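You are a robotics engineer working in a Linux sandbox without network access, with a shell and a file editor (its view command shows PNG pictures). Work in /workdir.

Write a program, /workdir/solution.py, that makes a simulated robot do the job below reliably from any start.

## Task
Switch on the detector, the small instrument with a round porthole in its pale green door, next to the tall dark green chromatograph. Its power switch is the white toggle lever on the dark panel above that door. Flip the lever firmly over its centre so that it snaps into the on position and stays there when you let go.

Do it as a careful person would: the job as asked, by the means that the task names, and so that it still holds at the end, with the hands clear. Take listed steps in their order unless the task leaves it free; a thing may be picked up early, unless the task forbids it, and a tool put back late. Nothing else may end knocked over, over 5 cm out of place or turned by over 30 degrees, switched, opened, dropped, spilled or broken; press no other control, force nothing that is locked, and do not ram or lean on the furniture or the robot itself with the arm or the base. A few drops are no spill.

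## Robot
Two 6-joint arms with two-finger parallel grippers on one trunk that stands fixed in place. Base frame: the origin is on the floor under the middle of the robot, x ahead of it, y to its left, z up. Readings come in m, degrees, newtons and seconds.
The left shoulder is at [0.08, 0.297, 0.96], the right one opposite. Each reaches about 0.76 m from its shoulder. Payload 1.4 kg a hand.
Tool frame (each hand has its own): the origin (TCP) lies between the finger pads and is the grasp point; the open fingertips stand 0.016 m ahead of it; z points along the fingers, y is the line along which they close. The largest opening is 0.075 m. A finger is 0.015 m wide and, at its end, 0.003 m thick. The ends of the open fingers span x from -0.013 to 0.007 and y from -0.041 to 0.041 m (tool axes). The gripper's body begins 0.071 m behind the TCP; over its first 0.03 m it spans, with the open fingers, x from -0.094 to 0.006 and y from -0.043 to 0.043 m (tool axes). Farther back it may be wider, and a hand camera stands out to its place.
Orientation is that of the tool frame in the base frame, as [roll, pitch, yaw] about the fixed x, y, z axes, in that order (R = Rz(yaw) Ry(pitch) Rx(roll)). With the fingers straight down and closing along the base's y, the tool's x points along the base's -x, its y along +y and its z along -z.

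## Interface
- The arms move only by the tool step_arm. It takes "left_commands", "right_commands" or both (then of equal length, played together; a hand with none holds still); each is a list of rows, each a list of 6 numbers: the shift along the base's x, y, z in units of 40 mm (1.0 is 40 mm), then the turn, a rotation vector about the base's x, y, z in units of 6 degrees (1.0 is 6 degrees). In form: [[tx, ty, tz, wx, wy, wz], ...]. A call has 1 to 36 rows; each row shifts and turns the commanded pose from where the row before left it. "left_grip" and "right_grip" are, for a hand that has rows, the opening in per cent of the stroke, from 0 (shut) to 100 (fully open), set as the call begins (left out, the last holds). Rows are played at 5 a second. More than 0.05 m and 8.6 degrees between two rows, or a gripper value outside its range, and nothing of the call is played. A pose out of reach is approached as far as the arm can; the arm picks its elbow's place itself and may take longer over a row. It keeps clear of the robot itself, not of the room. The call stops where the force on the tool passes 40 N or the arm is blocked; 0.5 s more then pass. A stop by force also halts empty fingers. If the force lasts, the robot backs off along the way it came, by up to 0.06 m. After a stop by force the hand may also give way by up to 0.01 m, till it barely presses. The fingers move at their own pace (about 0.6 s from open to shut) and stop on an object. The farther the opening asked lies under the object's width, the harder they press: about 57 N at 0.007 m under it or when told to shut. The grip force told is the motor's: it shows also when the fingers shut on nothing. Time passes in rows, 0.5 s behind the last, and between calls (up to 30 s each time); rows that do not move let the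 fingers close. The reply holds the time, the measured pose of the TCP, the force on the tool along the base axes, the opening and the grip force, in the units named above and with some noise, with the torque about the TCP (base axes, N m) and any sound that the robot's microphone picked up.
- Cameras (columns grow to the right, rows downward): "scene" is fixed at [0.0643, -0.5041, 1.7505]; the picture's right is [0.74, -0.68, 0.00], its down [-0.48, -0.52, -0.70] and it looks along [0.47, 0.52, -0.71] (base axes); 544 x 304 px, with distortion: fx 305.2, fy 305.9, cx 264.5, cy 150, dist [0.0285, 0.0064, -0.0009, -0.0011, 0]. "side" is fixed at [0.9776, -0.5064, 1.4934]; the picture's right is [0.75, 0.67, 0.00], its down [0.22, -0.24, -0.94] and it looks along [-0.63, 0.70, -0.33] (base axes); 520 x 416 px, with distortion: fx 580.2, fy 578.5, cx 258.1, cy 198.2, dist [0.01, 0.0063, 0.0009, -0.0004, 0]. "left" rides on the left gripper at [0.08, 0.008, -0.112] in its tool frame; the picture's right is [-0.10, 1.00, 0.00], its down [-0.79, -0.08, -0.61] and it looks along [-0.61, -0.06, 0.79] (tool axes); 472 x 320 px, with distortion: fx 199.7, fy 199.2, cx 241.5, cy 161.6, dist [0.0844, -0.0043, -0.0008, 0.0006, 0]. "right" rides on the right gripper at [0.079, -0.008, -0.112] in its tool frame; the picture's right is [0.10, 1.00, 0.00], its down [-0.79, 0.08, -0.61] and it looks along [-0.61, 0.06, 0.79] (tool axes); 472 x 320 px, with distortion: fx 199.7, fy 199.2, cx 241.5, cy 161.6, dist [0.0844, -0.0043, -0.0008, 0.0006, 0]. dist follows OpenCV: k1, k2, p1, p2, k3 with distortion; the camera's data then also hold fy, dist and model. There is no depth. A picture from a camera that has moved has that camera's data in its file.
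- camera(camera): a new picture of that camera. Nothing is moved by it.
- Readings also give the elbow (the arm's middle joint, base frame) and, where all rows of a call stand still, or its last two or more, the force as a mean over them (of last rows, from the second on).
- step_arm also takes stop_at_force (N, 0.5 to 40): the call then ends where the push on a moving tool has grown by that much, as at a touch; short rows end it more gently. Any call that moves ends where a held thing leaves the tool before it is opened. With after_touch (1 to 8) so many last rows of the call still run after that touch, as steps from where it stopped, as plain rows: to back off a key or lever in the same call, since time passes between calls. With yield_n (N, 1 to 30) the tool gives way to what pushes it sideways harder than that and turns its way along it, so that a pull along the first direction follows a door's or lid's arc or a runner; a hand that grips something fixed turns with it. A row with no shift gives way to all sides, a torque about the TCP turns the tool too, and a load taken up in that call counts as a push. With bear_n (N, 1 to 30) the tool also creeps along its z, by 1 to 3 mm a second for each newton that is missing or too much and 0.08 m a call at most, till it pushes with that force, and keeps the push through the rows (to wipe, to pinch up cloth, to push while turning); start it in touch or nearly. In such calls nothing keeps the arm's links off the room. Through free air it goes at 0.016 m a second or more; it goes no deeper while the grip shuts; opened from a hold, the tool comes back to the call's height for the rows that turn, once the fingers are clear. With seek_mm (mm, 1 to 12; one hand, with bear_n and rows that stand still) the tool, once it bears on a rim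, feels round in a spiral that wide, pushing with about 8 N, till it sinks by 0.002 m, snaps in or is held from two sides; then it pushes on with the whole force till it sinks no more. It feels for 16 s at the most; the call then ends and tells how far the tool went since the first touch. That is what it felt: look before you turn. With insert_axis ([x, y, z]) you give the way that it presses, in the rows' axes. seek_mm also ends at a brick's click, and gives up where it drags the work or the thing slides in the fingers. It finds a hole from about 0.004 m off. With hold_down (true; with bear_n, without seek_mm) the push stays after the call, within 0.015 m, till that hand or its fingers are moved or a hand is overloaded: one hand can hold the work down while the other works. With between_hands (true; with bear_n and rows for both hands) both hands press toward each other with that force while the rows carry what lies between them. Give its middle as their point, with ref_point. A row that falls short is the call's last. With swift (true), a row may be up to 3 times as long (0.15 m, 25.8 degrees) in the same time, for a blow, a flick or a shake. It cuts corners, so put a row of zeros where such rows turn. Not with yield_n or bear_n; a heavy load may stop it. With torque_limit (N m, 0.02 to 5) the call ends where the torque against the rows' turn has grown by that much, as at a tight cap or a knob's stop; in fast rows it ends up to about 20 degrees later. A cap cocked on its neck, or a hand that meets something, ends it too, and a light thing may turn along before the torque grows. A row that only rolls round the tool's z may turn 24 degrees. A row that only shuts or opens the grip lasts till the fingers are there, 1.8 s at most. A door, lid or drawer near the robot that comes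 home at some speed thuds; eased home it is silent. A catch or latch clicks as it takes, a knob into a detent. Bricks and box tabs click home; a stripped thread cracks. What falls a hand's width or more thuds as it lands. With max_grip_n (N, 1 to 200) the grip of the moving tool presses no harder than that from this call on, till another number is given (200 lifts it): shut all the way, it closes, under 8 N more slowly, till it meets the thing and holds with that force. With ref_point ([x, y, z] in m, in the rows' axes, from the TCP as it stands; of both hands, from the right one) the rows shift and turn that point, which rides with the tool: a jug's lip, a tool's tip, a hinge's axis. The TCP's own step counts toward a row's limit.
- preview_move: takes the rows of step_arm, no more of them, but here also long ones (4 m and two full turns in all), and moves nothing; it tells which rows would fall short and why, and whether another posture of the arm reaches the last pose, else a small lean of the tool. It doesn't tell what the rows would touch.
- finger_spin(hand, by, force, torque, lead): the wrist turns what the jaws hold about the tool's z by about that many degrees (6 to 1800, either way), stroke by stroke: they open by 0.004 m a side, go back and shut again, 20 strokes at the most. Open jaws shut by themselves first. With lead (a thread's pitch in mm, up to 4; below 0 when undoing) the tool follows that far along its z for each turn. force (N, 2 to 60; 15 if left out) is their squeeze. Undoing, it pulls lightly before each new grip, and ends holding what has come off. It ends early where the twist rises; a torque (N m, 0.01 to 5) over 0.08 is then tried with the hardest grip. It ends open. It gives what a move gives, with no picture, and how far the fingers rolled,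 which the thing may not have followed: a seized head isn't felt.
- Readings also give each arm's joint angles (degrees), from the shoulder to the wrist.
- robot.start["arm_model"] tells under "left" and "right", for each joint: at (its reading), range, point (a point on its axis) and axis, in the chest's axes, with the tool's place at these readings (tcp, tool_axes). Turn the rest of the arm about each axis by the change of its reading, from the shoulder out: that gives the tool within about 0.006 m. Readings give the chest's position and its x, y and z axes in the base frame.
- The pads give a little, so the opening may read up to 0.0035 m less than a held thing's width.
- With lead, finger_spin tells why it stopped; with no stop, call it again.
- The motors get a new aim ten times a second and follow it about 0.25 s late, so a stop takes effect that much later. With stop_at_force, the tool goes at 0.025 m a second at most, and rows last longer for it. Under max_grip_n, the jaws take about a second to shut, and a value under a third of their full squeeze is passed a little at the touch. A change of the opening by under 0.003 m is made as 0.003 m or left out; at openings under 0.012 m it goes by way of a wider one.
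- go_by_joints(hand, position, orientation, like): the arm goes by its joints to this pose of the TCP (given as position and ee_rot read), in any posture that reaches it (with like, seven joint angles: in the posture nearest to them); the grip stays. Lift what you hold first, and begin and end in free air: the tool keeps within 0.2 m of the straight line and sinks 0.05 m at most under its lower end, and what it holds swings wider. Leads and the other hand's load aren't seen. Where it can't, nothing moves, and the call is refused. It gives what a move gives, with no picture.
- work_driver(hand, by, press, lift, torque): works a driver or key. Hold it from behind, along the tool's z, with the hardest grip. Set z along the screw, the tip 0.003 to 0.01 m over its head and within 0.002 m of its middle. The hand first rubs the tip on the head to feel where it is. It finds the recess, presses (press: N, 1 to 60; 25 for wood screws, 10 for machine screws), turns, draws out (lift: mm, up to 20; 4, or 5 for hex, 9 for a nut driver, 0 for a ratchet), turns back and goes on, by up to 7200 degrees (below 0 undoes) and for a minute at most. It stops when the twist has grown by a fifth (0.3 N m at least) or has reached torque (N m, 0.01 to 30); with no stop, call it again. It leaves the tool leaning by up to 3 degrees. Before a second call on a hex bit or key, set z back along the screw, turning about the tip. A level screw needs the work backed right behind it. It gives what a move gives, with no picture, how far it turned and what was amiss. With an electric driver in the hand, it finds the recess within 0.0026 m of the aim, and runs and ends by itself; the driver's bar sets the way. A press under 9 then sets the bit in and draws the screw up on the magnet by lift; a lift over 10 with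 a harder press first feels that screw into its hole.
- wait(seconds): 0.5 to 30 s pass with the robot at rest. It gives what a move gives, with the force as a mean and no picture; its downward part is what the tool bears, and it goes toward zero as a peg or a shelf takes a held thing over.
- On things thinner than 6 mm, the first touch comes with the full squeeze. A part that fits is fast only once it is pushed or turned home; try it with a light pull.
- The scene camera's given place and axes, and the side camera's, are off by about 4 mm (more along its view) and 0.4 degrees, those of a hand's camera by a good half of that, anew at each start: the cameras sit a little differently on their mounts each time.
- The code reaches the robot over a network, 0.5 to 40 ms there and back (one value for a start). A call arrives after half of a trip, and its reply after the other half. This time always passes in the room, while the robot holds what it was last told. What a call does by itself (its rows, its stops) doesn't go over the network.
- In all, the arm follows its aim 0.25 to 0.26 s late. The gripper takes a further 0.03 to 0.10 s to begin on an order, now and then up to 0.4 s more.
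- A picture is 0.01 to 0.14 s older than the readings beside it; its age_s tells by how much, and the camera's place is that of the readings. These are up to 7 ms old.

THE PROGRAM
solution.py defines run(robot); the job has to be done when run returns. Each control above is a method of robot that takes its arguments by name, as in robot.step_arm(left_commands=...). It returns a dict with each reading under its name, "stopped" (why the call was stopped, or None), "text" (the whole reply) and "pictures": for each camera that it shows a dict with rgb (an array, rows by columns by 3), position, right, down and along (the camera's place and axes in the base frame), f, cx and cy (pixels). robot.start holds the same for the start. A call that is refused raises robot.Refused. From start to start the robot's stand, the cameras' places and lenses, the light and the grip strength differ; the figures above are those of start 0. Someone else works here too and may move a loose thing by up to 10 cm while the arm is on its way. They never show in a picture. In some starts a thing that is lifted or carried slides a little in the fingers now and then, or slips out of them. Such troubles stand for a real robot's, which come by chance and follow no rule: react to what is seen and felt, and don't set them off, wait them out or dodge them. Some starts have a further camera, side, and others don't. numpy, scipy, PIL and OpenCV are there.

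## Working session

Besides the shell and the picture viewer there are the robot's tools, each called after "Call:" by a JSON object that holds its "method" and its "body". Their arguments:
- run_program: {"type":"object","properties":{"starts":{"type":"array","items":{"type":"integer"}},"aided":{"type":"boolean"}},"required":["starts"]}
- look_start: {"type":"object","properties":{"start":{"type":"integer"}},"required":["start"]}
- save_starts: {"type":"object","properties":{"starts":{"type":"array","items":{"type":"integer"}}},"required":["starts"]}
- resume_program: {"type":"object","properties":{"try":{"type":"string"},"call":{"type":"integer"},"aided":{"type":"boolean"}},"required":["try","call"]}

Start 0 reads:
time: 0.0
left_position: [0.3, 0.2458, 1.0338]
left_ee_rot: [-172.7, 27.6, -178.1]
left_wrist_force: [0.3, -0.6, 0.9]
left_moment: [-0.02, -0.02, -0.01]
left_grip_width: 0.075
left_grip_force: 0.1
left_joint angles: [9.7, -21.3, 0.0, 111.4, 61.4, 88.2, 10.2]
left_elbow: [-0.0152, 0.313, 1.206]
right_position: [0.3935, -0.2972, 0.8845]
right_ee_rot: [179.6, -0.9, -179.4]
right_wrist_force: [0.0, -0.3, -0.4]
right_moment: [0.04, -0.02, 0.01]
right_grip_width: 0.075
right_grip_force: 0.0
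right_joint angles: [0.3, 26.9, 0.0, 93.3, 60.7, 89.6, -0.3]
right_elbow: [0.199, -0.299, 1.1949]
chest position: [-0.0, 0.0, 0.9599]
chest axes: [[1.0, 0.0, 0.0], [0.0, 1.0, 0.0], [0.0, 0.0, 1.0]]
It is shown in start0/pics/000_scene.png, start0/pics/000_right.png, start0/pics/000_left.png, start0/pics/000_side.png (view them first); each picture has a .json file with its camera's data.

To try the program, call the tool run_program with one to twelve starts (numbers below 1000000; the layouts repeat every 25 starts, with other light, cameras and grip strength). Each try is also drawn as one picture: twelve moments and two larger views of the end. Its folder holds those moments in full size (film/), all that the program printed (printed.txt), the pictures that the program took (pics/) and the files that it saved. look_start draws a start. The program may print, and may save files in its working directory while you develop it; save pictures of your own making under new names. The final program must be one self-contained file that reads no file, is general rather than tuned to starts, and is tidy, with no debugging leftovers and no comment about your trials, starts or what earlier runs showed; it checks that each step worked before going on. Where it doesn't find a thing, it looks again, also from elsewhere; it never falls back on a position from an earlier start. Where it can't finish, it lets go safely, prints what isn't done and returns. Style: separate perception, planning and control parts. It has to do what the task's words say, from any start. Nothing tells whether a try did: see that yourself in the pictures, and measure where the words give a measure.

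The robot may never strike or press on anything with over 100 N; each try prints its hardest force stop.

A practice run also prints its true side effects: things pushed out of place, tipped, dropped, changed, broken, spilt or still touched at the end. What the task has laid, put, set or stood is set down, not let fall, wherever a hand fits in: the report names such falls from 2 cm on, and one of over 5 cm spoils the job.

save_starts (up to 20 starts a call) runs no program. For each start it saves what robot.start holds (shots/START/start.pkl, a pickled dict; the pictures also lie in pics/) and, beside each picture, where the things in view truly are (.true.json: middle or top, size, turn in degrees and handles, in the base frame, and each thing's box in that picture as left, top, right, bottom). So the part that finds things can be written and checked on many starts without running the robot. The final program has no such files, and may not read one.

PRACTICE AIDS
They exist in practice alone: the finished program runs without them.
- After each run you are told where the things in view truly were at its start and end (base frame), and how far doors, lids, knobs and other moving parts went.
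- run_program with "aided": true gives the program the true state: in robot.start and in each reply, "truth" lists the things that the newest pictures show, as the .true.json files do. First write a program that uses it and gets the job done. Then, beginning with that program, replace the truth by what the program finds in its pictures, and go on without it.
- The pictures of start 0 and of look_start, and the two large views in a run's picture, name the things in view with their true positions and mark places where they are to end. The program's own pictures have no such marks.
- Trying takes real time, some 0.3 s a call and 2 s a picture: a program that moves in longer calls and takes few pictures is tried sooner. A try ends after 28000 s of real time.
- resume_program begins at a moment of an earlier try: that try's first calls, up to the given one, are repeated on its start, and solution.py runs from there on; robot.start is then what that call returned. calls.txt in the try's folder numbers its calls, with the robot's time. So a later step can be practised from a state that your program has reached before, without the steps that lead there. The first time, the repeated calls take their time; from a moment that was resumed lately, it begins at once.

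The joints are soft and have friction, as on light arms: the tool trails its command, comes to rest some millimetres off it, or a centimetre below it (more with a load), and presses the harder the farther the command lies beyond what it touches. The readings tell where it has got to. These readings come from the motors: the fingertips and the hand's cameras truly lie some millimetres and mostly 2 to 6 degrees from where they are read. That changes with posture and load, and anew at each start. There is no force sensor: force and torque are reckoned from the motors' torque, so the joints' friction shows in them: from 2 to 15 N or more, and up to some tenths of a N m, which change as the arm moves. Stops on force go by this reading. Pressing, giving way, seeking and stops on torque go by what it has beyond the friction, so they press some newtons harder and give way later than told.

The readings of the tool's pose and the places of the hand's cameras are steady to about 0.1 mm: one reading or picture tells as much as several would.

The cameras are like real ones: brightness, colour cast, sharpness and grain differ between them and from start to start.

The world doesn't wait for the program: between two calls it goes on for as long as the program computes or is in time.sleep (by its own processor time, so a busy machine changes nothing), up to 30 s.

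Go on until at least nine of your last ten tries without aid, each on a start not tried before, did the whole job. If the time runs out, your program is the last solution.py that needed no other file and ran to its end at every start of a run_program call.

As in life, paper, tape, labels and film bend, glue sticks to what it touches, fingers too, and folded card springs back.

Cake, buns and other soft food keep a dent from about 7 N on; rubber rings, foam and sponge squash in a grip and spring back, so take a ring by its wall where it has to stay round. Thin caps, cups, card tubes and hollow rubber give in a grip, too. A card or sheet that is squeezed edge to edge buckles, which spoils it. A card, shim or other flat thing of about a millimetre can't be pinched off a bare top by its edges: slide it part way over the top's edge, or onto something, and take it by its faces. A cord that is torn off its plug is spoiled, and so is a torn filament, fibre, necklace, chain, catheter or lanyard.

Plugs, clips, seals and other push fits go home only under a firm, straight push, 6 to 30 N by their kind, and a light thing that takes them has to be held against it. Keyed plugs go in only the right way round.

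```bash
cd /workdir; ls -laR . | head -50; for f in start0/pics/*.json; do echo $f; cat $f; echo; done; nproc; free -g; python3 -c "import cv2, scipy, numpy; print(cv2.__version__, scipy.__version__, numpy.__version__)"; pip list 2>/dev/null
```

```text
.:
total 16
drwxr-xr-x  4 agent agent 4096 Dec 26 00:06 .
drwxr-xr-x 22 root  root  4096 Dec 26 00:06 ..
drwxr-xr-x  2 agent agent 4096 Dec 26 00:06 pics
drwxr-xr-x  3 agent agent 4096 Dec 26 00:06 start0

./pics:
total 8
drwxr-xr-x 2 agent agent 4096 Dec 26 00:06 .
drwxr-xr-x 4 agent agent 4096 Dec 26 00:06 ..

./start0:
total 12
drwxr-xr-x 3 agent agent 4096 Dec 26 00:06 .
drwxr-xr-x 4 agent agent 4096 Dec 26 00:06 ..
drwxr-xr-x 2 agent agent 4096 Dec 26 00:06 pics

./start0/pics:
total 976
drwxr-xr-x 2 agent agent   4096 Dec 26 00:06 .
drwxr-xr-x 3 agent agent   4096 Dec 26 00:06 ..
-rw-r--r-- 1 agent agent    276 Jan  1  1970 000_left.json
-rw-r--r-- 1 agent agent 237362 Jan  1  1970 000_left.png
-rw-r--r-- 1 agent agent    277 Jan  1  1970 000_right.json
-rw-r--r-- 1 agent agent 199363 Jan  1  1970 000_right.png
-rw-r--r-- 1 agent agent    278 Jan  1  1970 000_scene.json
-rw-r--r-- 1 agent agent 217539 Jan  1  1970 000_scene.png
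-rw-r--r-- 1 agent agent    272 Jan  1  1970 000_side.json
-rw-r--r-- 1 agent agent 311747 Jan  1  1970 000_side.png
start0/pics/000_left.json
{"position": [0.179, 0.2637, 1.0946], "right": [0.1134, 0.9912, -0.0671], "down": [0.4123, 0.0145, 0.9109], "along": [0.904, -0.1309, -0.4071], "f": 199.7, "cx": 241.5, "cy": 161.6, "fy": 199.2, "dist": [0.0844, -0.0043, -0.0008, 0.0006, 0], "model": "radial", "age_s": 0.028}
start0/pics/000_right.json
{"position": [0.3161, -0.3063, 0.9981], "right": [-0.1059, 0.9943, 0.008], "down": [0.7968, 0.0801, 0.5989], "along": [0.5949, 0.0698, -0.8008], "f": 199.7, "cx": 241.5, "cy": 161.6, "fy": 199.2, "dist": [0.0844, -0.0043, -0.0008, 0.0006, 0], "model": "radial", "age_s": 0.037}
start0/pics/000_scene.json
{"position": [0.0643, -0.5041, 1.7505], "right": [0.7376, -0.6752, 0.0], "down": [-0.4805, -0.5248, -0.7027], "along": [0.4745, 0.5183, -0.7115], "f": 305.2, "cx": 264.5, "cy": 150.0, "fy": 305.9, "dist": [0.0285, 0.0064, -0.0009, -0.0011, 0], "model": "radial", "age_s": 0.036}
start0/pics/000_side.json
{"position": [0.9776, -0.5064, 1.4934], "right": [0.746, 0.666, 0.0], "down": [0.2181, -0.2443, -0.9449], "along": [-0.6293, 0.7048, -0.3275], "f": 580.2, "cx": 258.1, "cy": 198.2, "fy": 578.5, "dist": [0.01, 0.0063, 0.0009, -0.0004, 0], "model": "radial", "age_s": 0.042}
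2
               total        used        free      shared  buff/cache   available
Mem:               3           0           3           0           0           3
Swap:              0           0           0
4.12.0 1.16.1 2.3.5
```

View /workdir/start0/pics/000_scene.png

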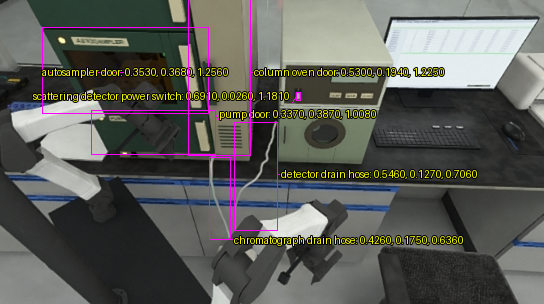

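View /workdir/start0/pics/000_right.png

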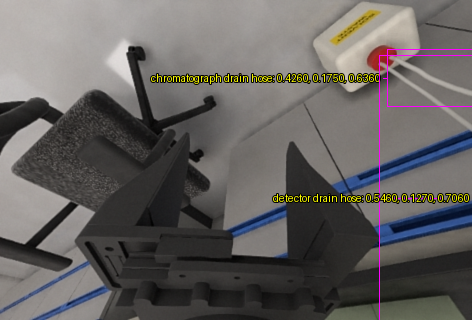

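View /workdir/start0/pics/000_left.png

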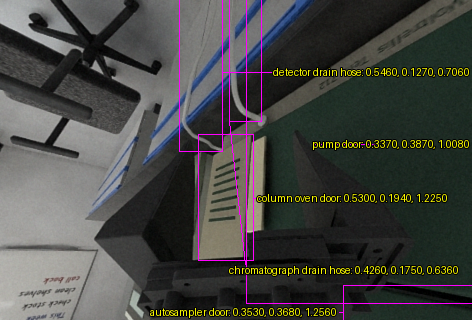

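View /workdir/start0/pics/000_side.png

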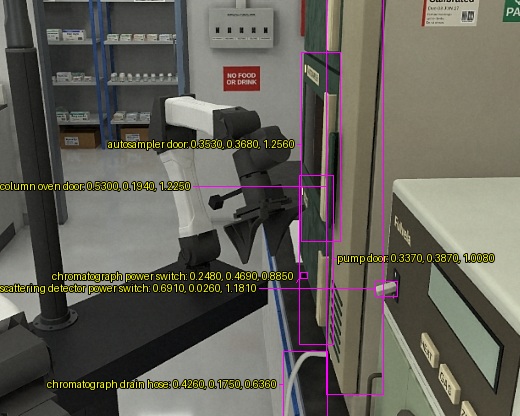

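Call:
{"method": "save_starts", "body": {"starts": [0,1,2,3,4,5,6,7,8,9,10,11,12,13,14,15,16,17,18,19]}}

```text
shots/0: start.pkl, pics/000_scene.true.json, pics/000_right.true.json, pics/000_left.true.json, pics/000_side.true.json
shots/1: start.pkl, pics/000_scene.true.json, pics/000_right.true.json, pics/000_left.true.json, pics/000_side.true.json
shots/2: start.pkl, pics/000_scene.true.json, pics/000_right.true.json, pics/000_left.true.json, pics/000_side.true.json
shots/3: start.pkl, pics/000_scene.true.json, pics/000_right.true.json, pics/000_left.true.json, pics/000_side.true.json
shots/4: start.pkl, pics/000_scene.true.json, pics/000_right.true.json, pics/000_left.true.json, pics/000_side.true.json
shots/5: start.pkl, pics/000_scene.true.json, pics/000_right.true.json, pics/000_left.true.json, pics/000_side.true.json
shots/6: start.pkl, pics/000_scene.true.json, pics/000_right.true.json, pics/000_left.true.json, pics/000_side.true.json
shots/7: start.pkl, pics/000_scene.true.json, pics/000_right.true.json, pics/000_left.true.json, pics/000_side.true.json
shots/8: start.pkl, pics/000_scene.true.json, pics/000_right.true.json, pics/000_left.true.json, pics/000_side.true.json
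shots/9: start.pkl, pics/000_scene.true.json, pics/000_right.true.json, pics/000_left.true.json, pics/000_side.true.json
shots/10: start.pkl, pics/000_scene.true.json, pics/000_right.true.json, pics/000_left.true.json, pics/000_side.true.json
shots/11: start.pkl, pics/000_scene.true.json, pics/000_right.true.json, pics/000_left.true.json, pics/000_side.true.json
shots/12: start.pkl, pics/000_scene.true.json, pics/000_right.true.json, pics/000_left.true.json, pics/000_side.true.json
shots/13: start.pkl, pics/000_scene.true.json, pics/000_right.true.json, pics/000_left.true.json, pics/000_side.true.json
shots/14: start.pkl, pics/000_scene.true.json, pics/000_right.true.json, pics/000_left.true.json, pics/000_side.true.json
shots/15: start.pkl, pics/000_scene.true.json, pics/000_right.true.json, pics/000_left.true.json, pics/000_side.true.json
shots/16: start.pkl, pics/000_scene.true.json, pics/000_right.true.json, pics/000_left.true.json, pics/000_side.true.json
shots/17: start.pkl, pics/000_scene.true.json, pics/000_right.true.json, pics/000_left.true.json, pics/000_side.true.json
shots/18: start.pkl, pics/000_scene.true.json, pics/000_right.true.json, pics/000_left.true.json, pics/000_side.true.json
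shots/19: start.pkl, pics/000_scene.true.json, pics/000_right.true.json, pics/000_left.true.json, pics/000_side.true.json
```

```bash
cd /workdir; ls shots/0 shots/0/pics; cat shots/0/pics/000_scene.true.json; echo; python3 -c "
import pickle
d=pickle.load(open('shots/0/start.pkl','rb'))
for k,v in d.items():
    if k=='pictures':
        for c,p in v.items():
            print(c,{a:(b.shape if a=='rgb' else b) for a,b in p.items()})
    else: print(k,repr(v))
"
```

```text
shots/0:
pics
start.pkl

shots/0/pics:
000_left.json
000_left.png
000_left.true.json
000_right.json
000_right.png
000_right.true.json
000_scene.json
000_scene.png
000_scene.true.json
000_side.json
000_side.png
000_side.true.json
{"time_s": 0.0, "things": [{"name": "scattering detector power switch", "centre": [0.691, 0.026, 1.181], "handles": [[0.686, 0.021, 1.179]], "moves": "turns", "axis": [-0.71, 0.71, 0.0], "pivot": [0.699, 0.034, 1.185], "now": -0.0, "shut_open": [0.0, 36.0], "box": [296, 92, 300, 100]}, {"name": "pump door", "centre": [0.337, 0.387, 1.008], "handles": [[0.44, 0.25, 1.008]], "moves": "turns", "axis": [0.0, 0.0, -1.0], "pivot": [0.178, 0.529, 0.85], "now": 0.0, "shut_open": [0.0, 110.0], "box": [91, 110, 215, 154]}, {"name": "autosampler door", "centre": [0.353, 0.368, 1.256], "handles": [[0.44, 0.25, 1.246]], "moves": "turns", "axis": [0.0, 0.0, -1.0], "pivot": [0.178, 0.529, 0.85], "now": 0.0, "shut_open": [0.0, 110.0], "box": [42, 27, 208, 113]}, {"name": "chromatograph power switch", "centre": [0.248, 0.469, 0.885], "handles": [[0.243, 0.463, 0.887]], "moves": "turns", "axis": [-0.71, 0.71, 0.0], "pivot": [0.256, 0.477, 0.881], "now": 36.0, "shut_open": [0.0, 36.0]}, {"name": "column oven door", "centre": [0.53, 0.194, 1.225], "handles": [[0.486, 0.204, 1.225]], "moves": "turns",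 "axis": [0.0, 0.0, 1.0], "pivot": [0.57, 0.137, 0.85], "now": 0.0, "shut_open": [0.0, 95.0], "box": [188, -8, 250, 155]}, {"name": "chromatograph drain hose", "centre": [0.426, 0.175, 0.636], "corners": [[0.467, 0.243, 0.885], [0.467, 0.243, 0.885], [0.414, 0.114, 0.364], [0.414, 0.114, 0.364]], "top_z": 0.888, "box": [209, 157, 230, 239]}, {"name": "detector drain hose", "centre": [0.546, 0.127, 0.706], "corners": [[0.815, 0.245, 0.87], [0.432, 0.097, 0.361], [0.432, 0.097, 0.361], [0.815, 0.245, 0.87]], "top_z": 0.871, "box": [234, 122, 277, 230]}]}
stopped None
text 'time: 0.0\nleft_position: [0.3, 0.2458, 1.0338]\nleft_ee_rot: [-172.7, 27.6, -178.1]\nleft_wrist_force: [0.3, -0.6, 0.9]\nleft_moment: [-0.02, -0.02, -0.01]\nleft_grip_width: 0.075\nleft_grip_force: 0.1\nleft_joint angles: [9.7, -21.3, 0.0, 111.4, 61.4, 88.2, 10.2]\nleft_elbow: [-0.0152, 0.313, 1.206]\nright_position: [0.3935, -0.2972, 0.8845]\nright_ee_rot: [179.6, -0.9, -179.4]\nright_wrist_force: [0.0, -0.3, -0.4]\nright_moment: [0.04, -0.02, 0.01]\nright_grip_width: 0.075\nright_grip_force: 0.0\nright_joint angles: [0.3, 26.9, 0.0, 93.3, 60.7, 89.6, -0.3]\nright_elbow: [0.199, -0.299, 1.1949]\nchest position: [-0.0, 0.0, 0.9599]\nchest axes: [[1.0, 0.0, 0.0], [0.0, 1.0, 0.0], [0.0, 0.0, 1.0]]'
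time 0.0
left_position [0.3, 0.2458, 1.0338]
left_ee_rot [-172.7, 27.6, -178.1]
left_wrist_force [0.3, -0.6, 0.9]
left_moment [-0.02, -0.02, -0.01]
left_grip_width 0.075
left_grip_force 0.1
left_joint angles [9.7, -21.3, 0.0, 111.4, 61.4, 88.2, 10.2]
left_elbow [-0.0152, 0.313, 1.206]
right_position [0.3935, -0.2972, 0.8845]
right_ee_rot [179.6, -0.9, -179.4]
right_wrist_force [0.0, -0.3, -0.4]
right_moment [0.04, -0.02, 0.01]
right_grip_width 0.075
right_grip_force 0.0
right_joint angles [0.3, 26.9, 0.0, 93.3, 60.7, 89.6, -0.3]
right_elbow [0.199, -0.299, 1.1949]
chest position [-0.0, 0.0, 0.9599]
chest axes [[1.0, 0.0, 0.0], [0.0, 1.0, 0.0], [0.0, 0.0, 1.0]]
scene {'position': array([ 0.0643, -0.5041,  1.7505]), 'right': array([ 0.7376, -0.6752,  0.    ]), 'down': array([-0.4805, -0.5248, -0.7027]), 'along': array([ 0.4745,  0.5183, -0.7115]), 'f': 305.2, 'cx': 264.5, 'cy': 150.0, 'fy': 305.9, 'dist': array([ 0.0285,  0.0064, -0.0009, -0.0011,  0.    ]), 'model': 'radial', 'age_s': 0.036, 'rgb': (304, 544, 3)}
right {'position': array([ 0.3161, -0.3063,  0.9981]), 'right': array([-0.1059,  0.9943,  0.008 ]), 'down': array([0.7968, 0.0801, 0.5989]), 'along': array([ 0.5949,  0.0698, -0.8008]), 'f': 199.7, 'cx': 241.5, 'cy': 161.6, 'fy': 199.2, 'dist': array([ 0.0844, -0.0043, -0.0008,  0.0006,  0.    ]), 'model': 'radial', 'age_s': 0.037, 'rgb': (320, 472, 3)}
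left {'position': array([0.179 , 0.2637, 1.0946]), 'right': array([ 0.1134,  0.9912, -0.0671]), 'down': array([0.4123, 0.0145, 0.9109]), 'along': array([ 0.904 , -0.1309, -0.4071]), 'f': 199.7, 'cx': 241.5, 'cy': 161.6, 'fy': 199.2, 'dist': array([ 0.0844, -0.0043, -0.0008,  0.0006,  0.    ]), 'model': 'radial', 'age_s': 0.028, 'rgb': (320, 472, 3)}
side {'position': array([ 0.9776, -0.5064,  1.4934]), 'right': array([0.746, 0.666, 0.   ]), 'down': array([ 0.2181, -0.2443, -0.9449]), 'along': array([-0.6293,  0.7048, -0.3275]), 'f': 580.2, 'cx': 258.1, 'cy': 198.2, 'fy': 578.5, 'dist': array([ 0.01  ,  0.0063,  0.0009, -0.0004,  0.    ]), 'model': 'radial', 'age_s': 0.042, 'rgb': (416, 520, 3)}
arm_model {'left': {'at': [9.66, -21.26, 0.0, 111.39, 61.43, 88.18, 10.2], 'range': [[-148.0, 173.0], [-88.0, 118.0], [0.0, 0.0], [2.0, 175.0], [-88.0, 88.0], [2.0, 178.0], [-118.0, 118.0]], 'point': [[0.06, 0.3, -0.0409], [0.0797, 0.2966, 0.0], [0.0797, 0.2966, 0.0], [-0.0146, 0.3127, 0.246], [0.227, 0.2715, 0.3055], [0.296, 0.2598, 0.2592], [0.2781, 0.2617, 0.2094]], 'axis': [[0.0, 0.0, -1.0], [0.1678, 0.9858, 0.0], [0.0, 0.0, 0.0], [0.1678, 0.9858, 0.0], [0.1678, 0.9858, 0.0], [0.8668, -0.1476, 0.4763], [-0.464, 0.1113, 0.8788]], 'slides': [False, False, False, False, False, False, False], 'tcp': [0.3, 0.2459, 0.0739], 'tool_axes': [[-0.8855, -0.0288, -0.4638], [0.0263, 0.9934, -0.1119], [0.464, -0.1113, -0.8788]]}, 'right': {'at': [0.3, 26.89, 0.0, 93.33, 60.67, 89.6, -0.26], 'range': [[-148.0, 173.0], [-88.0, 118.0], [0.0, 0.0], [2.0, 175.0], [-88.0, 88.0], [2.0, 178.0], [-118.0, 118.0]], 'point': [[0.06, -0.3, -0.0409], [0.08, -0.2999, 0.0], [0.08, -0.2999, 0.0], [0.1994, -0.2993, 0.2355], [0.4413, -0.298, 0.164], [0.4796, -0.2978, 0.0894], [0.4396, -0.2978, 0.0547]], 'axis':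 [[0.0, 0.0, 1.0], [-0.0052, 1.0, 0.0], [0.0, 0.0, 0.0], [-0.0052, 1.0, 0.0], [-0.0052, 1.0, 0.0], [-0.9999, -0.0052, 0.0156], [-0.0156, 0.0069, -0.9999]], 'slides': [False, False, False, False, False, False, False], 'tcp': [0.3935, -0.2973, -0.0756], 'tool_axes': [[-0.9998, -0.0097, 0.0155], [-0.0096, 0.9999, 0.007], [-0.0156, 0.0069, -0.9999]]}}
```

Call:
{"method": "save_starts", "body": {"starts": [20,21,22,23,24,25,26,27,28,29,30,31,32,33,34,35,36,37,38,39]}}

```text
shots/20: start.pkl, pics/000_scene.true.json, pics/000_right.true.json, pics/000_left.true.json, pics/000_side.true.json
shots/21: start.pkl, pics/000_scene.true.json, pics/000_right.true.json, pics/000_left.true.json, pics/000_side.true.json
shots/22: start.pkl, pics/000_scene.true.json, pics/000_right.true.json, pics/000_left.true.json, pics/000_side.true.json
shots/23: start.pkl, pics/000_scene.true.json, pics/000_right.true.json, pics/000_left.true.json, pics/000_side.true.json
shots/24: start.pkl, pics/000_scene.true.json, pics/000_right.true.json, pics/000_left.true.json, pics/000_side.true.json
shots/25: start.pkl, pics/000_scene.true.json, pics/000_right.true.json, pics/000_left.true.json, pics/000_side.true.json
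shots/26: start.pkl, pics/000_scene.true.json, pics/000_right.true.json, pics/000_left.true.json, pics/000_side.true.json
shots/27: start.pkl, pics/000_scene.true.json, pics/000_right.true.json, pics/000_left.true.json, pics/000_side.true.json
shots/28: start.pkl, pics/000_scene.true.json, pics/000_right.true.json, pics/000_left.true.json, pics/000_side.true.json
shots/29: start.pkl, pics/000_scene.true.json, pics/000_right.true.json, pics/000_left.true.json, pics/000_side.true.json
shots/30: start.pkl, pics/000_scene.true.json, pics/000_right.true.json, pics/000_left.true.json, pics/000_side.true.json
shots/31: start.pkl, pics/000_scene.true.json, pics/000_right.true.json, pics/000_left.true.json, pics/000_side.true.json
shots/32: start.pkl, pics/000_scene.true.json, pics/000_right.true.json, pics/000_left.true.json, pics/000_side.true.json
shots/33: start.pkl, pics/000_scene.true.json, pics/000_right.true.json, pics/000_left.true.json, pics/000_side.true.json
shots/34: start.pkl, pics/000_scene.true.json, pics/000_right.true.json, pics/000_left.true.json, pics/000_side.true.json
shots/35: start.pkl, pics/000_scene.true.json, pics/000_right.true.json, pics/000_left.true.json, pics/000_side.true.json
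shots/36: start.pkl, pics/000_scene.true.json, pics/000_right.true.json, pics/000_left.true.json, pics/000_side.true.json
shots/37: start.pkl, pics/000_scene.true.json, pics/000_right.true.json, pics/000_left.true.json, pics/000_side.true.json
shots/38: start.pkl, pics/000_scene.true.json, pics/000_right.true.json, pics/000_left.true.json, pics/000_side.true.json
shots/39: start.pkl, pics/000_scene.true.json, pics/000_right.true.json, pics/000_left.true.json, pics/000_side.true.json
```

```bash
cd /workdir; mkdir -p dev; cat > dev/common.py <<'E'
import pickle, json, numpy as np, cv2, os, glob
np.set_printoptions(precision=3, suppress=True, linewidth=200)
def load(s):
    d=pickle.load(open(f'/workdir/shots/{s}/start.pkl','rb'))
    T={}
    for f in glob.glob(f'/workdir/shots/{s}/pics/*.true.json'):
        for t in json.load(open(f))['things']:
            T.setdefault(t['name'],t)
    return d,T
SW='scattering detector power switch'
E
cd dev; python3 -c "
from common import *
for s in range(40):
    d,T=load(s)
    t=T.get(SW)
    print(s, t and (t['pivot'],t['handles'][0],t['axis'],t['now'],t['shut_open']), list(d['pictures']), d['pictures']['scene']['position'], d['pictures']['scene']['rgb'].shape, d['pictures']['scene']['f'])
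for s in range(40):
    d,T=load(s)
    print(s, d['left_position'],d['left_ee_rot'],d['right_position'],d['right_ee_rot'],d['chest position'],d['pictures']['right']['rgb'].shape,d['pictures']['right']['f'], d['pictures']['side']['position'] if 'side' in d['pictures'] else None)
"
```

```text
0 ([0.699, 0.034, 1.185], [0.686, 0.021, 1.179], [-0.71, 0.71, 0.0], -0.0, [0.0, 36.0]) ['scene', 'right', 'left', 'side'] [ 0.064 -0.504  1.75 ] (304, 544, 3) 305.2
1 ([0.628, 0.105, 1.185], [0.615, 0.092, 1.179], [-0.71, 0.71, 0.0], -0.0, [0.0, 36.0]) ['scene', 'right', 'left', 'side'] [ 0.235 -0.678  1.633] (304, 544, 3) 277.8
2 ([0.664, 0.07, 1.185], [0.65, 0.056, 1.179], [-0.71, 0.71, 0.0], -0.0, [0.0, 36.0]) ['scene', 'right', 'left', 'side'] [0.003 0.574 1.676] (304, 544, 3) 414.6
3 ([0.699, 0.034, 1.185], [0.686, 0.021, 1.179], [-0.71, 0.71, 0.0], -0.0, [0.0, 36.0]) ['scene', 'right', 'left', 'side'] [-0.165 -0.591  2.037] (304, 544, 3) 414.6
4 ([0.628, 0.105, 1.185], [0.615, 0.092, 1.179], [-0.71, 0.71, 0.0], -0.0, [0.0, 36.0]) ['scene', 'right', 'left', 'side'] [-0.103  0.504  1.638] (304, 544, 3) 305.0
5 ([0.664, 0.07, 1.185], [0.65, 0.056, 1.179], [-0.71, 0.71, 0.0], -0.0, [0.0, 36.0]) ['scene', 'right', 'left', 'side'] [ 0.858 -0.582  1.558] (304, 544, 3) 321.3
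6 ([0.699, 0.034, 1.185], [0.686, 0.021, 1.179], [-0.71, 0.71, 0.0], -0.0, [0.0, 36.0]) ['scene', 'right', 'left', 'side'] [ 0.112 -0.521  1.757] (304, 544, 3) 303.0
7 ([0.628, 0.105, 1.185], [0.615, 0.092, 1.179], [-0.71, 0.71, 0.0], -0.0, [0.0, 36.0]) ['scene', 'right', 'left', 'side'] [-0.239 -0.879  2.311] (304, 544, 3) 414.6
8 ([0.664, 0.07, 1.185], [0.65, 0.056, 1.179], [-0.71, 0.71, 0.0], -0.0, [0.0, 36.0]) ['scene', 'right', 'left', 'side'] [ 0.105 -0.441  1.796] (304, 544, 3) 414.6
9 ([0.699, 0.034, 1.185], [0.686, 0.021, 1.179], [-0.71, 0.71, 0.0], -0.0, [0.0, 36.0]) ['scene', 'right', 'left', 'side'] [ 0.233 -0.63   1.691] (304, 544, 3) 290.8
10 ([0.628, 0.105, 1.185], [0.615, 0.092, 1.179], [-0.71, 0.71, 0.0], -0.0, [0.0, 36.0]) ['scene', 'right', 'left', 'side'] [ 0.876 -0.411  1.719] (304, 544, 3) 414.6
11 ([0.664, 0.07, 1.185], [0.65, 0.056, 1.179], [-0.71, 0.71, 0.0], -0.0, [0.0, 36.0]) ['scene', 'right', 'left', 'side'] [ 0.964 -0.29   1.709] (304, 544, 3) 414.6
12 ([0.699, 0.034, 1.185], [0.686, 0.021, 1.179], [-0.71, 0.71, 0.0], -0.0, [0.0, 36.0]) ['scene', 'right', 'left', 'side'] [-0.249  0.837  1.767] (304, 544, 3) 414.6
13 ([0.628, 0.105, 1.185], [0.615, 0.092, 1.179], [-0.71, 0.71, 0.0], -0.0, [0.0, 36.0]) ['scene', 'right', 'left', 'side'] [ 0.202 -0.528  1.791] (304, 544, 3) 295.7
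14 ([0.664, 0.07, 1.185], [0.65, 0.056, 1.179], [-0.71, 0.71, 0.0], -0.0, [0.0, 36.0]) ['scene', 'right', 'left', 'side'] [ 0.032 -0.828  1.919] (304, 544, 3) 414.6
15 ([0.664, 0.07, 1.185], [0.65, 0.056, 1.179], [-0.71, 0.71, 0.0], -0.0, [0.0, 36.0]) ['scene', 'right', 'left', 'side'] [ 0.191 -0.47   1.816] (304, 544, 3) 304.5
16 ([0.664, 0.07, 1.185], [0.65, 0.056, 1.179], [-0.71, 0.71, 0.0], -0.0, [0.0, 36.0]) ['scene', 'right', 'left', 'side'] [ 0.    -0.538  1.673] (304, 544, 3) 295.3
17 ([0.664, 0.07, 1.185], [0.65, 0.056, 1.179], [-0.71, 0.71, 0.0], -0.0, [0.0, 36.0]) ['scene', 'right', 'left', 'side'] [-0.171 -0.575  2.03 ] (304, 544, 3) 414.6
18 ([0.664, 0.07, 1.185], [0.65, 0.056, 1.179], [-0.71, 0.71, 0.0], -0.0, [0.0, 36.0]) ['scene', 'right', 'left', 'side'] [-0.028 -0.518  1.665] (304, 544, 3) 298.6
19 ([0.664, 0.07, 1.185], [0.65, 0.056, 1.179], [-0.71, 0.71, 0.0], -0.0, [0.0, 36.0]) ['scene', 'right', 'left', 'side'] [-0.055 -0.633  2.044] (304, 544, 3) 414.6
20 ([0.664, 0.07, 1.185], [0.65, 0.056, 1.179], [-0.71, 0.71, 0.0], -0.0, [0.0, 36.0]) ['scene', 'right', 'left', 'side'] [-0.028  0.616  1.589] (304, 544, 3) 297.7
21 ([0.664, 0.07, 1.185], [0.65, 0.056, 1.179], [-0.71, 0.71, 0.0], -0.0, [0.0, 36.0]) ['scene', 'right', 'left', 'side'] [-0.261 -0.779  1.778] (304, 544, 3) 414.6
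22 ([0.664, 0.07, 1.185], [0.65, 0.056, 1.179], [-0.71, 0.71, 0.0], -0.0, [0.0, 36.0]) ['scene', 'right', 'left', 'side'] [ 0.07  -0.594  1.65 ] (304, 544, 3) 284.8
23 ([0.664, 0.07, 1.185], [0.65, 0.056, 1.179], [-0.71, 0.71, 0.0], -0.0, [0.0, 36.0]) ['scene', 'right', 'left', 'side'] [-0.103 -0.531  1.577] (304, 544, 3) 303.1
24 ([0.664, 0.07, 1.185], [0.65, 0.056, 1.179], [-0.71, 0.71, 0.0], -0.0, [0.0, 36.0]) ['scene', 'right', 'left', 'side'] [-0.346  0.765  1.749] (304, 544, 3) 414.6
25 ([0.699, 0.034, 1.185], [0.686, 0.021, 1.179], [-0.71, 0.71, 0.0], -0.0, [0.0, 36.0]) ['scene', 'right', 'left', 'side'] [ 0.832 -0.341  1.793] (304, 544, 3) 414.6
26 ([0.628, 0.105, 1.185], [0.615, 0.092, 1.179], [-0.71, 0.71, 0.0], -0.0, [0.0, 36.0]) ['scene', 'right', 'left', 'side'] [ 0.227 -0.557  1.771] (304, 544, 3) 292.9
27 ([0.664, 0.07, 1.185], [0.65, 0.056, 1.179], [-0.71, 0.71, 0.0], -0.0, [0.0, 36.0]) ['scene', 'right', 'left', 'side'] [-0.292 -0.761  1.782] (304, 544, 3) 414.6
28 ([0.699, 0.034, 1.185], [0.686, 0.021, 1.179], [-0.71, 0.71, 0.0], -0.0, [0.0, 36.0]) ['scene', 'right', 'left', 'side'] [ 1.014 -0.34   1.623] (304, 544, 3) 414.6
29 ([0.628, 0.105, 1.185], [0.615, 0.092, 1.179], [-0.71, 0.71, 0.0], -0.0, [0.0, 36.0]) ['scene', 'right', 'left', 'side'] [ 0.129 -0.689  2.087] (304, 544, 3) 414.6
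30 ([0.664, 0.07, 1.185], [0.65, 0.056, 1.179], [-0.71, 0.71, 0.0], -0.0, [0.0, 36.0]) ['scene', 'right', 'left', 'side'] [-0.334  0.752  1.781] (304, 544, 3) 414.6
31 ([0.699, 0.034, 1.185], [0.686, 0.021, 1.179], [-0.71, 0.71, 0.0], -0.0, [0.0, 36.0]) ['scene', 'right', 'left', 'side'] [ 0.793 -0.288  1.848] (304, 544, 3) 414.6
32 ([0.628, 0.105, 1.185], [0.615, 0.092, 1.179], [-0.71, 0.71, 0.0], -0.0, [0.0, 36.0]) ['scene', 'right', 'left', 'side'] [ 0.155 -0.497  1.776] (304, 544, 3) 293.8
33 ([0.664, 0.07, 1.185], [0.65, 0.056, 1.179], [-0.71, 0.71, 0.0], -0.0, [0.0, 36.0]) ['scene', 'right', 'left', 'side'] [ 0.046 -1.117  2.219] (304, 544, 3) 414.6
34 ([0.699, 0.034, 1.185], [0.686, 0.021, 1.179], [-0.71, 0.71, 0.0], -0.0, [0.0, 36.0]) ['scene', 'right', 'left', 'side'] [ 0.909 -0.241  1.787] (304, 544, 3) 414.6
35 ([0.628, 0.105, 1.185], [0.615, 0.092, 1.179], [-0.71, 0.71, 0.0], -0.0, [0.0, 36.0]) ['scene', 'right', 'left', 'side'] [ 0.895 -0.454  1.664] (304, 544, 3) 414.6
36 ([0.664, 0.07, 1.185], [0.65, 0.056, 1.179], [-0.71, 0.71, 0.0], -0.0, [0.0, 36.0]) ['scene', 'right', 'left', 'side'] [-0.026 -0.594  1.592] (304, 544, 3) 299.8
37 ([0.699, 0.034, 1.185], [0.686, 0.021, 1.179], [-0.71, 0.71, 0.0], -0.0, [0.0, 36.0]) ['scene', 'right', 'left', 'side'] [0.035 0.61  1.661] (304, 544, 3) 414.6
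38 ([0.628, 0.105, 1.185], [0.615, 0.092, 1.179], [-0.71, 0.71, 0.0], -0.0, [0.0, 36.0]) ['scene', 'right', 'left', 'side'] [-0.17   0.504  1.586] (304, 544, 3) 384.3
39 ([0.664, 0.07, 1.185], [0.65, 0.056, 1.179], [-0.71, 0.71, 0.0], -0.0, [0.0, 36.0]) ['scene', 'right', 'left', 'side'] [-0.01  -0.563  1.613] (304, 544, 3) 291.9
0 [0.3, 0.2458, 1.0338] [-172.7, 27.6, -178.1] [0.3935, -0.2972, 0.8845] [179.6, -0.9, -179.4] [-0.0, 0.0, 0.9599] (320, 472, 3) 199.7 [ 0.978 -0.506  1.493]
1 [0.2999, 0.2456, 1.0339] [-172.7, 27.6, -178.1] [0.3949, -0.3003, 0.8844] [-179.6, -0.5, -179.5] [-0.0002, -0.0001, 0.9601] (320, 472, 3) 199.7 [ 0.906 -0.642  1.351]
2 [0.2992, 0.2441, 1.0336] [-172.1, 27.4, -178.2] [0.397, -0.3031, 0.8843] [-179.6, -0.1, -180.0] [-0.0001, -0.0002, 0.96] (320, 472, 3) 199.7 [ 1.274 -0.791  1.354]
3 [0.3003, 0.2464, 1.0344] [-172.8, 27.9, -178.0] [0.3972, -0.2994, 0.8842] [179.7, 0.0, -179.8] [0.0001, 0.0002, 0.96] (320, 472, 3) 199.7 [-0.094 -1.024  1.534]
4 [0.3001, 0.2435, 0.8689] [-179.5, 0.2, 179.9] [0.3989, -0.2995, 0.8847] [-179.7, 0.5, -179.4] [0.0, -0.0, 0.9601] (320, 472, 3) 199.7 [ 1.053 -0.477  1.368]
5 [0.2974, 0.2445, 1.0325] [-172.3, 26.8, -178.4] [0.3974, -0.3011, 0.8844] [-179.6, 0.0, -179.7] [-0.0, -0.0, 0.9602] (320, 472, 3) 199.7 [-0.082 -0.629  1.471]
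6 [0.2995, 0.2457, 1.034] [-172.8, 27.6, -178.1] [0.3992, -0.2975, 0.8847] [179.6, 0.5, -179.3] [-0.0001, -0.0, 0.9601] (320, 472, 3) 199.7 [ 1.061 -0.502  1.291]
7 [0.3162, 0.2329, 0.8667] [-178.1, 4.8, 178.3] [0.3978, -0.3028, 0.8847] [-179.6, 0.2, -180.0] [0.0001, -0.0002, 0.9599] (320, 472, 3) 199.7 [ 0.872 -0.628  1.447]
8 [0.301, 0.2426, 0.8597] [-179.7, 0.7, 179.6] [0.3968, -0.2997, 0.8845] [-179.7, 0.0, -179.4] [0.0001, 0.0, 0.9599] (320, 472, 3) 199.7 [-0.127 -1.052  1.328]
9 [0.3004, 0.2459, 1.0342] [-172.7, 27.8, -178.1] [0.3967, -0.2969, 0.8843] [179.5, -0.1, -179.4] [0.0002, -0.0, 0.9598] (320, 472, 3) 199.7 [ 1.011 -0.549  1.329]
10 [0.3, 0.242, 1.0349] [-172.1, 27.8, -178.5] [0.3985, -0.3008, 0.8844] [179.6, 0.3, 179.9] [-0.0001, -0.0001, 0.9601] (320, 472, 3) 199.7 [ 1.4   -0.633  1.32 ]
11 [0.3, 0.2465, 1.033] [-173.0, 27.4, -178.0] [0.3938, -0.2975, 0.8843] [179.6, -0.8, -179.5] [-0.0002, -0.0, 0.9601] (320, 472, 3) 199.7 [ 0.126 -1.105  1.514]
12 [0.3004, 0.2456, 1.0345] [-172.7, 27.8, -178.1] [0.3979, -0.2984, 0.8836] [179.6, 0.2, -179.7] [0.0001, 0.0, 0.96] (320, 472, 3) 199.7 [-0.143 -0.564  1.493]
13 [0.2992, 0.2443, 1.0332] [-172.1, 27.2, -178.1] [0.3941, -0.3027, 0.8846] [-179.8, -0.7, -180.0] [-0.0, 0.0001, 0.96] (320, 472, 3) 199.7 [ 1.062 -0.502  1.305]
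14 [0.301, 0.2415, 0.8605] [-179.4, 0.6, 179.5] [0.3965, -0.3027, 0.8843] [-179.6, -0.1, -179.9] [-0.0, -0.0003, 0.9601] (320, 472, 3) 199.7 [-0.142  0.583  1.483]
15 [0.3, 0.2438, 0.8695] [-179.6, 0.3, -179.9] [0.3979, -0.2991, 0.8846] [179.6, 0.2, -179.7] [0.0, 0.0, 0.9602] (320, 472, 3) 199.7 [ 0.969 -0.57   1.376]
16 [0.2998, 0.243, 0.8744] [-179.6, 0.3, -179.7] [0.3935, -0.3016, 0.8842] [-179.7, -0.8, -179.9] [-0.0, 0.0001, 0.96] (320, 472, 3) 199.7 [ 1.051 -0.487  1.365]
17 [0.3003, 0.2449, 0.8726] [179.7, 0.4, 179.7] [0.3979, -0.2977, 0.8845] [179.7, 0.2, -179.5] [0.0, -0.0, 0.9599] (320, 472, 3) 199.7 [ 1.534 -1.087  1.375]
18 [0.3008, 0.2455, 0.8719] [179.9, 0.5, 180.0] [0.3961, -0.2998, 0.8845] [-179.6, -0.1, -179.5] [-0.0001, 0.0, 0.9601] (320, 472, 3) 199.7 [-0.377  0.854  1.55 ]
19 [0.3012, 0.243, 0.861] [-179.4, 0.5, 179.9] [0.3936, -0.2977, 0.8843] [179.5, -0.9, -179.4] [0.0, 0.0001, 0.96] (320, 472, 3) 199.7 [ 0.979 -0.548  1.379]
20 [0.3006, 0.2432, 0.8747] [-179.6, 0.4, -179.7] [0.3965, -0.3031, 0.8841] [-179.7, -0.1, 179.9] [-0.0, 0.0002, 0.96] (320, 472, 3) 199.7 [ 1.053 -0.487  1.366]
21 [0.2995, 0.2444, 0.8728] [-179.7, 0.2, -179.9] [0.3975, -0.3021, 0.8844] [-179.6, 0.1, -179.8] [0.0002, -0.0, 0.9601] (320, 472, 3) 199.7 [ 1.011 -0.558  1.295]
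22 [0.298, 0.2414, 0.8666] [-179.5, -0.2, 179.4] [0.397, -0.3031, 0.8842] [-179.6, -0.1, -180.0] [-0.0, 0.0, 0.9602] (320, 472, 3) 199.7 [ 1.37  -0.634  1.42 ]
23 [0.3005, 0.2449, 0.8676] [-179.9, 0.3, -179.9] [0.3961, -0.3002, 0.8839] [179.6, -0.2, -180.0] [0.0, -0.0001, 0.9599] (320, 472, 3) 199.7 [ 1.106 -0.366  1.416]
24 [0.2997, 0.2439, 1.0346] [-172.1, 27.7, -178.1] [0.397, -0.2992, 0.8841] [179.7, 0.0, -179.7] [-0.0002, 0.0, 0.96] (320, 472, 3) 199.7 [ 1.645 -0.933  1.497]
25 [0.2997, 0.2459, 1.034] [-172.7, 27.6, -178.1] [0.3935, -0.2975, 0.8843] [179.6, -0.9, -179.4] [-0.0001, -0.0, 0.9602] (320, 472, 3) 199.7 [ 0.138 -0.771  1.381]
26 [0.2991, 0.244, 1.0337] [-172.1, 27.4, -178.1] [0.3965, -0.301, 0.8848] [179.9, -0.1, -180.0] [-0.0001, 0.0001, 0.9599] (320, 472, 3) 199.7 [-0.343 -0.828  1.616]
27 [0.2991, 0.2439, 1.0338] [-172.1, 27.4, -178.1] [0.3968, -0.3032, 0.8842] [-179.6, -0.1, -180.0] [0.0, -0.0, 0.9598] (320, 472, 3) 199.7 [ 1.087 -0.44   1.38 ]
28 [0.3003, 0.2459, 1.0343] [-172.7, 27.8, -178.0] [0.3974, -0.2977, 0.8844] [179.7, 0.1, -179.5] [-0.0001, -0.0001, 0.96] (320, 472, 3) 199.7 [-0.418 -0.746  1.626]
29 [0.2991, 0.2419, 0.8689] [-179.6, 0.1, 179.5] [0.3993, -0.3027, 0.8844] [-179.7, 0.5, -179.9] [-0.0001, 0.0, 0.9598] (320, 472, 3) 199.7 [ 0.153 -0.784  1.341]
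30 [0.2973, 0.2445, 1.0326] [-172.3, 26.8, -178.4] [0.3972, -0.3013, 0.8843] [-179.6, 0.0, -179.7] [-0.0001, -0.0001, 0.96] (320, 472, 3) 199.7 [ 1.024 -0.518  1.388]
31 [0.2997, 0.2452, 1.0338] [-172.5, 27.5, -178.1] [0.3987, -0.3007, 0.8844] [179.6, 0.4, 180.0] [0.0002, 0.0, 0.96] (320, 472, 3) 199.7 [-0.17  -1.017  1.441]
32 [0.3022, 0.2427, 0.863] [179.7, 1.5, 179.7] [0.3979, -0.2975, 0.8847] [179.5, 0.2, -179.4] [-0.0002, 0.0002, 0.9601] (320, 472, 3) 199.7 [ 0.484 -0.797  1.372]
33 [0.3022, 0.2411, 0.8611] [-179.2, 0.9, 179.7] [0.3967, -0.3004, 0.8843] [179.7, 0.0, -179.9] [-0.0, -0.0, 0.9599] (320, 472, 3) 199.7 [ 1.003 -0.529  1.379]
34 [0.3004, 0.2458, 1.0339] [-172.8, 27.7, -178.1] [0.3967, -0.3006, 0.8846] [179.5, -0.1, 180.0] [-0.0001, 0.0001, 0.96] (320, 472, 3) 199.7 [ 0.088 -0.716  1.488]
35 [0.2994, 0.2438, 1.0347] [-172.1, 27.7, -178.3] [0.3981, -0.2994, 0.8849] [-179.7, 0.3, -179.5] [0.0001, -0.0001, 0.9601] (320, 472, 3) 199.7 [ 0.112 -0.738  1.453]
36 [0.2998, 0.2448, 1.0339] [-172.3, 27.5, -177.9] [0.3961, -0.3004, 0.8845] [179.6, -0.3, 180.0] [0.0001, 0.0, 0.9599] (320, 472, 3) 199.7 [ 0.97  -0.566  1.41 ]
37 [0.3001, 0.2456, 1.0342] [-172.7, 27.7, -178.1] [0.3976, -0.2972, 0.883] [179.6, 0.1, -179.5] [0.0001, 0.0001, 0.9598] (320, 472, 3) 199.7 [-0.245 -0.957  1.484]
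38 [0.2997, 0.2469, 1.0333] [-173.0, 27.5, -178.1] [0.3937, -0.2992, 0.8844] [-179.7, -0.8, -179.5] [-0.0001, 0.0001, 0.96] (320, 472, 3) 199.7 [ 1.119 -0.924  1.369]
39 [0.3012, 0.2443, 0.8608] [179.8, 0.7, 179.5] [0.3971, -0.2981, 0.8843] [179.8, 0.0, -179.5] [-0.0001, -0.0001, 0.9599] (320, 472, 3) 199.7 [ 0.026 -1.471  1.606]
```

```bash
cd /workdir/dev; cat > mont.py <<'E'
from common import *
import sys
def mont(ims,cols):
    h=max(i.shape[0] for i in ims); w=max(i.shape[1] for i in ims)
    rows=(len(ims)+cols-1)//cols
    M=np.zeros((rows*h,cols*w,3),np.uint8)
    for k,i in enumerate(ims):
        M[k//cols*h:k//cols*h+i.shape[0],k%cols*w:k%cols*w+i.shape[1]]=i
    return M
def proj(p,X):
    X=np.atleast_2d(X)-p['position']
    R=np.array([p['right'],p['down'],p['along']])
    c=X@R.T
    K=np.array([[p['f'],0,p['cx']],[0,p['fy'],p['cy']],[0,0,1]])
    return cv2.projectPoints(c,np.zeros(3),np.zeros(3),K,np.array(p['dist'],float))[0].reshape(-1,2)
if __name__=='__main__':
    for name,rng in (('a',range(0,12)),('b',range(12,24)),('c',range(24,36))):
        ims=[]
        for s in rng:
            d,T=load(s)
            im=d['pictures']['scene']['rgb'][...,::-1].copy()
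            u=proj(d['pictures']['scene'],T[SW]['pivot'])[0]
            cv2.circle(im,(int(u[0]),int(u[1])),12,(0,0,255),1)
            cv2.putText(im,str(s),(5,20),0,0.7,(0,255,255),2)
            ims.append(im)
        cv2.imwrite(f'scene_{name}.png',mont(ims,3))
E
python3 mont.py
```

```text
(no output)
```

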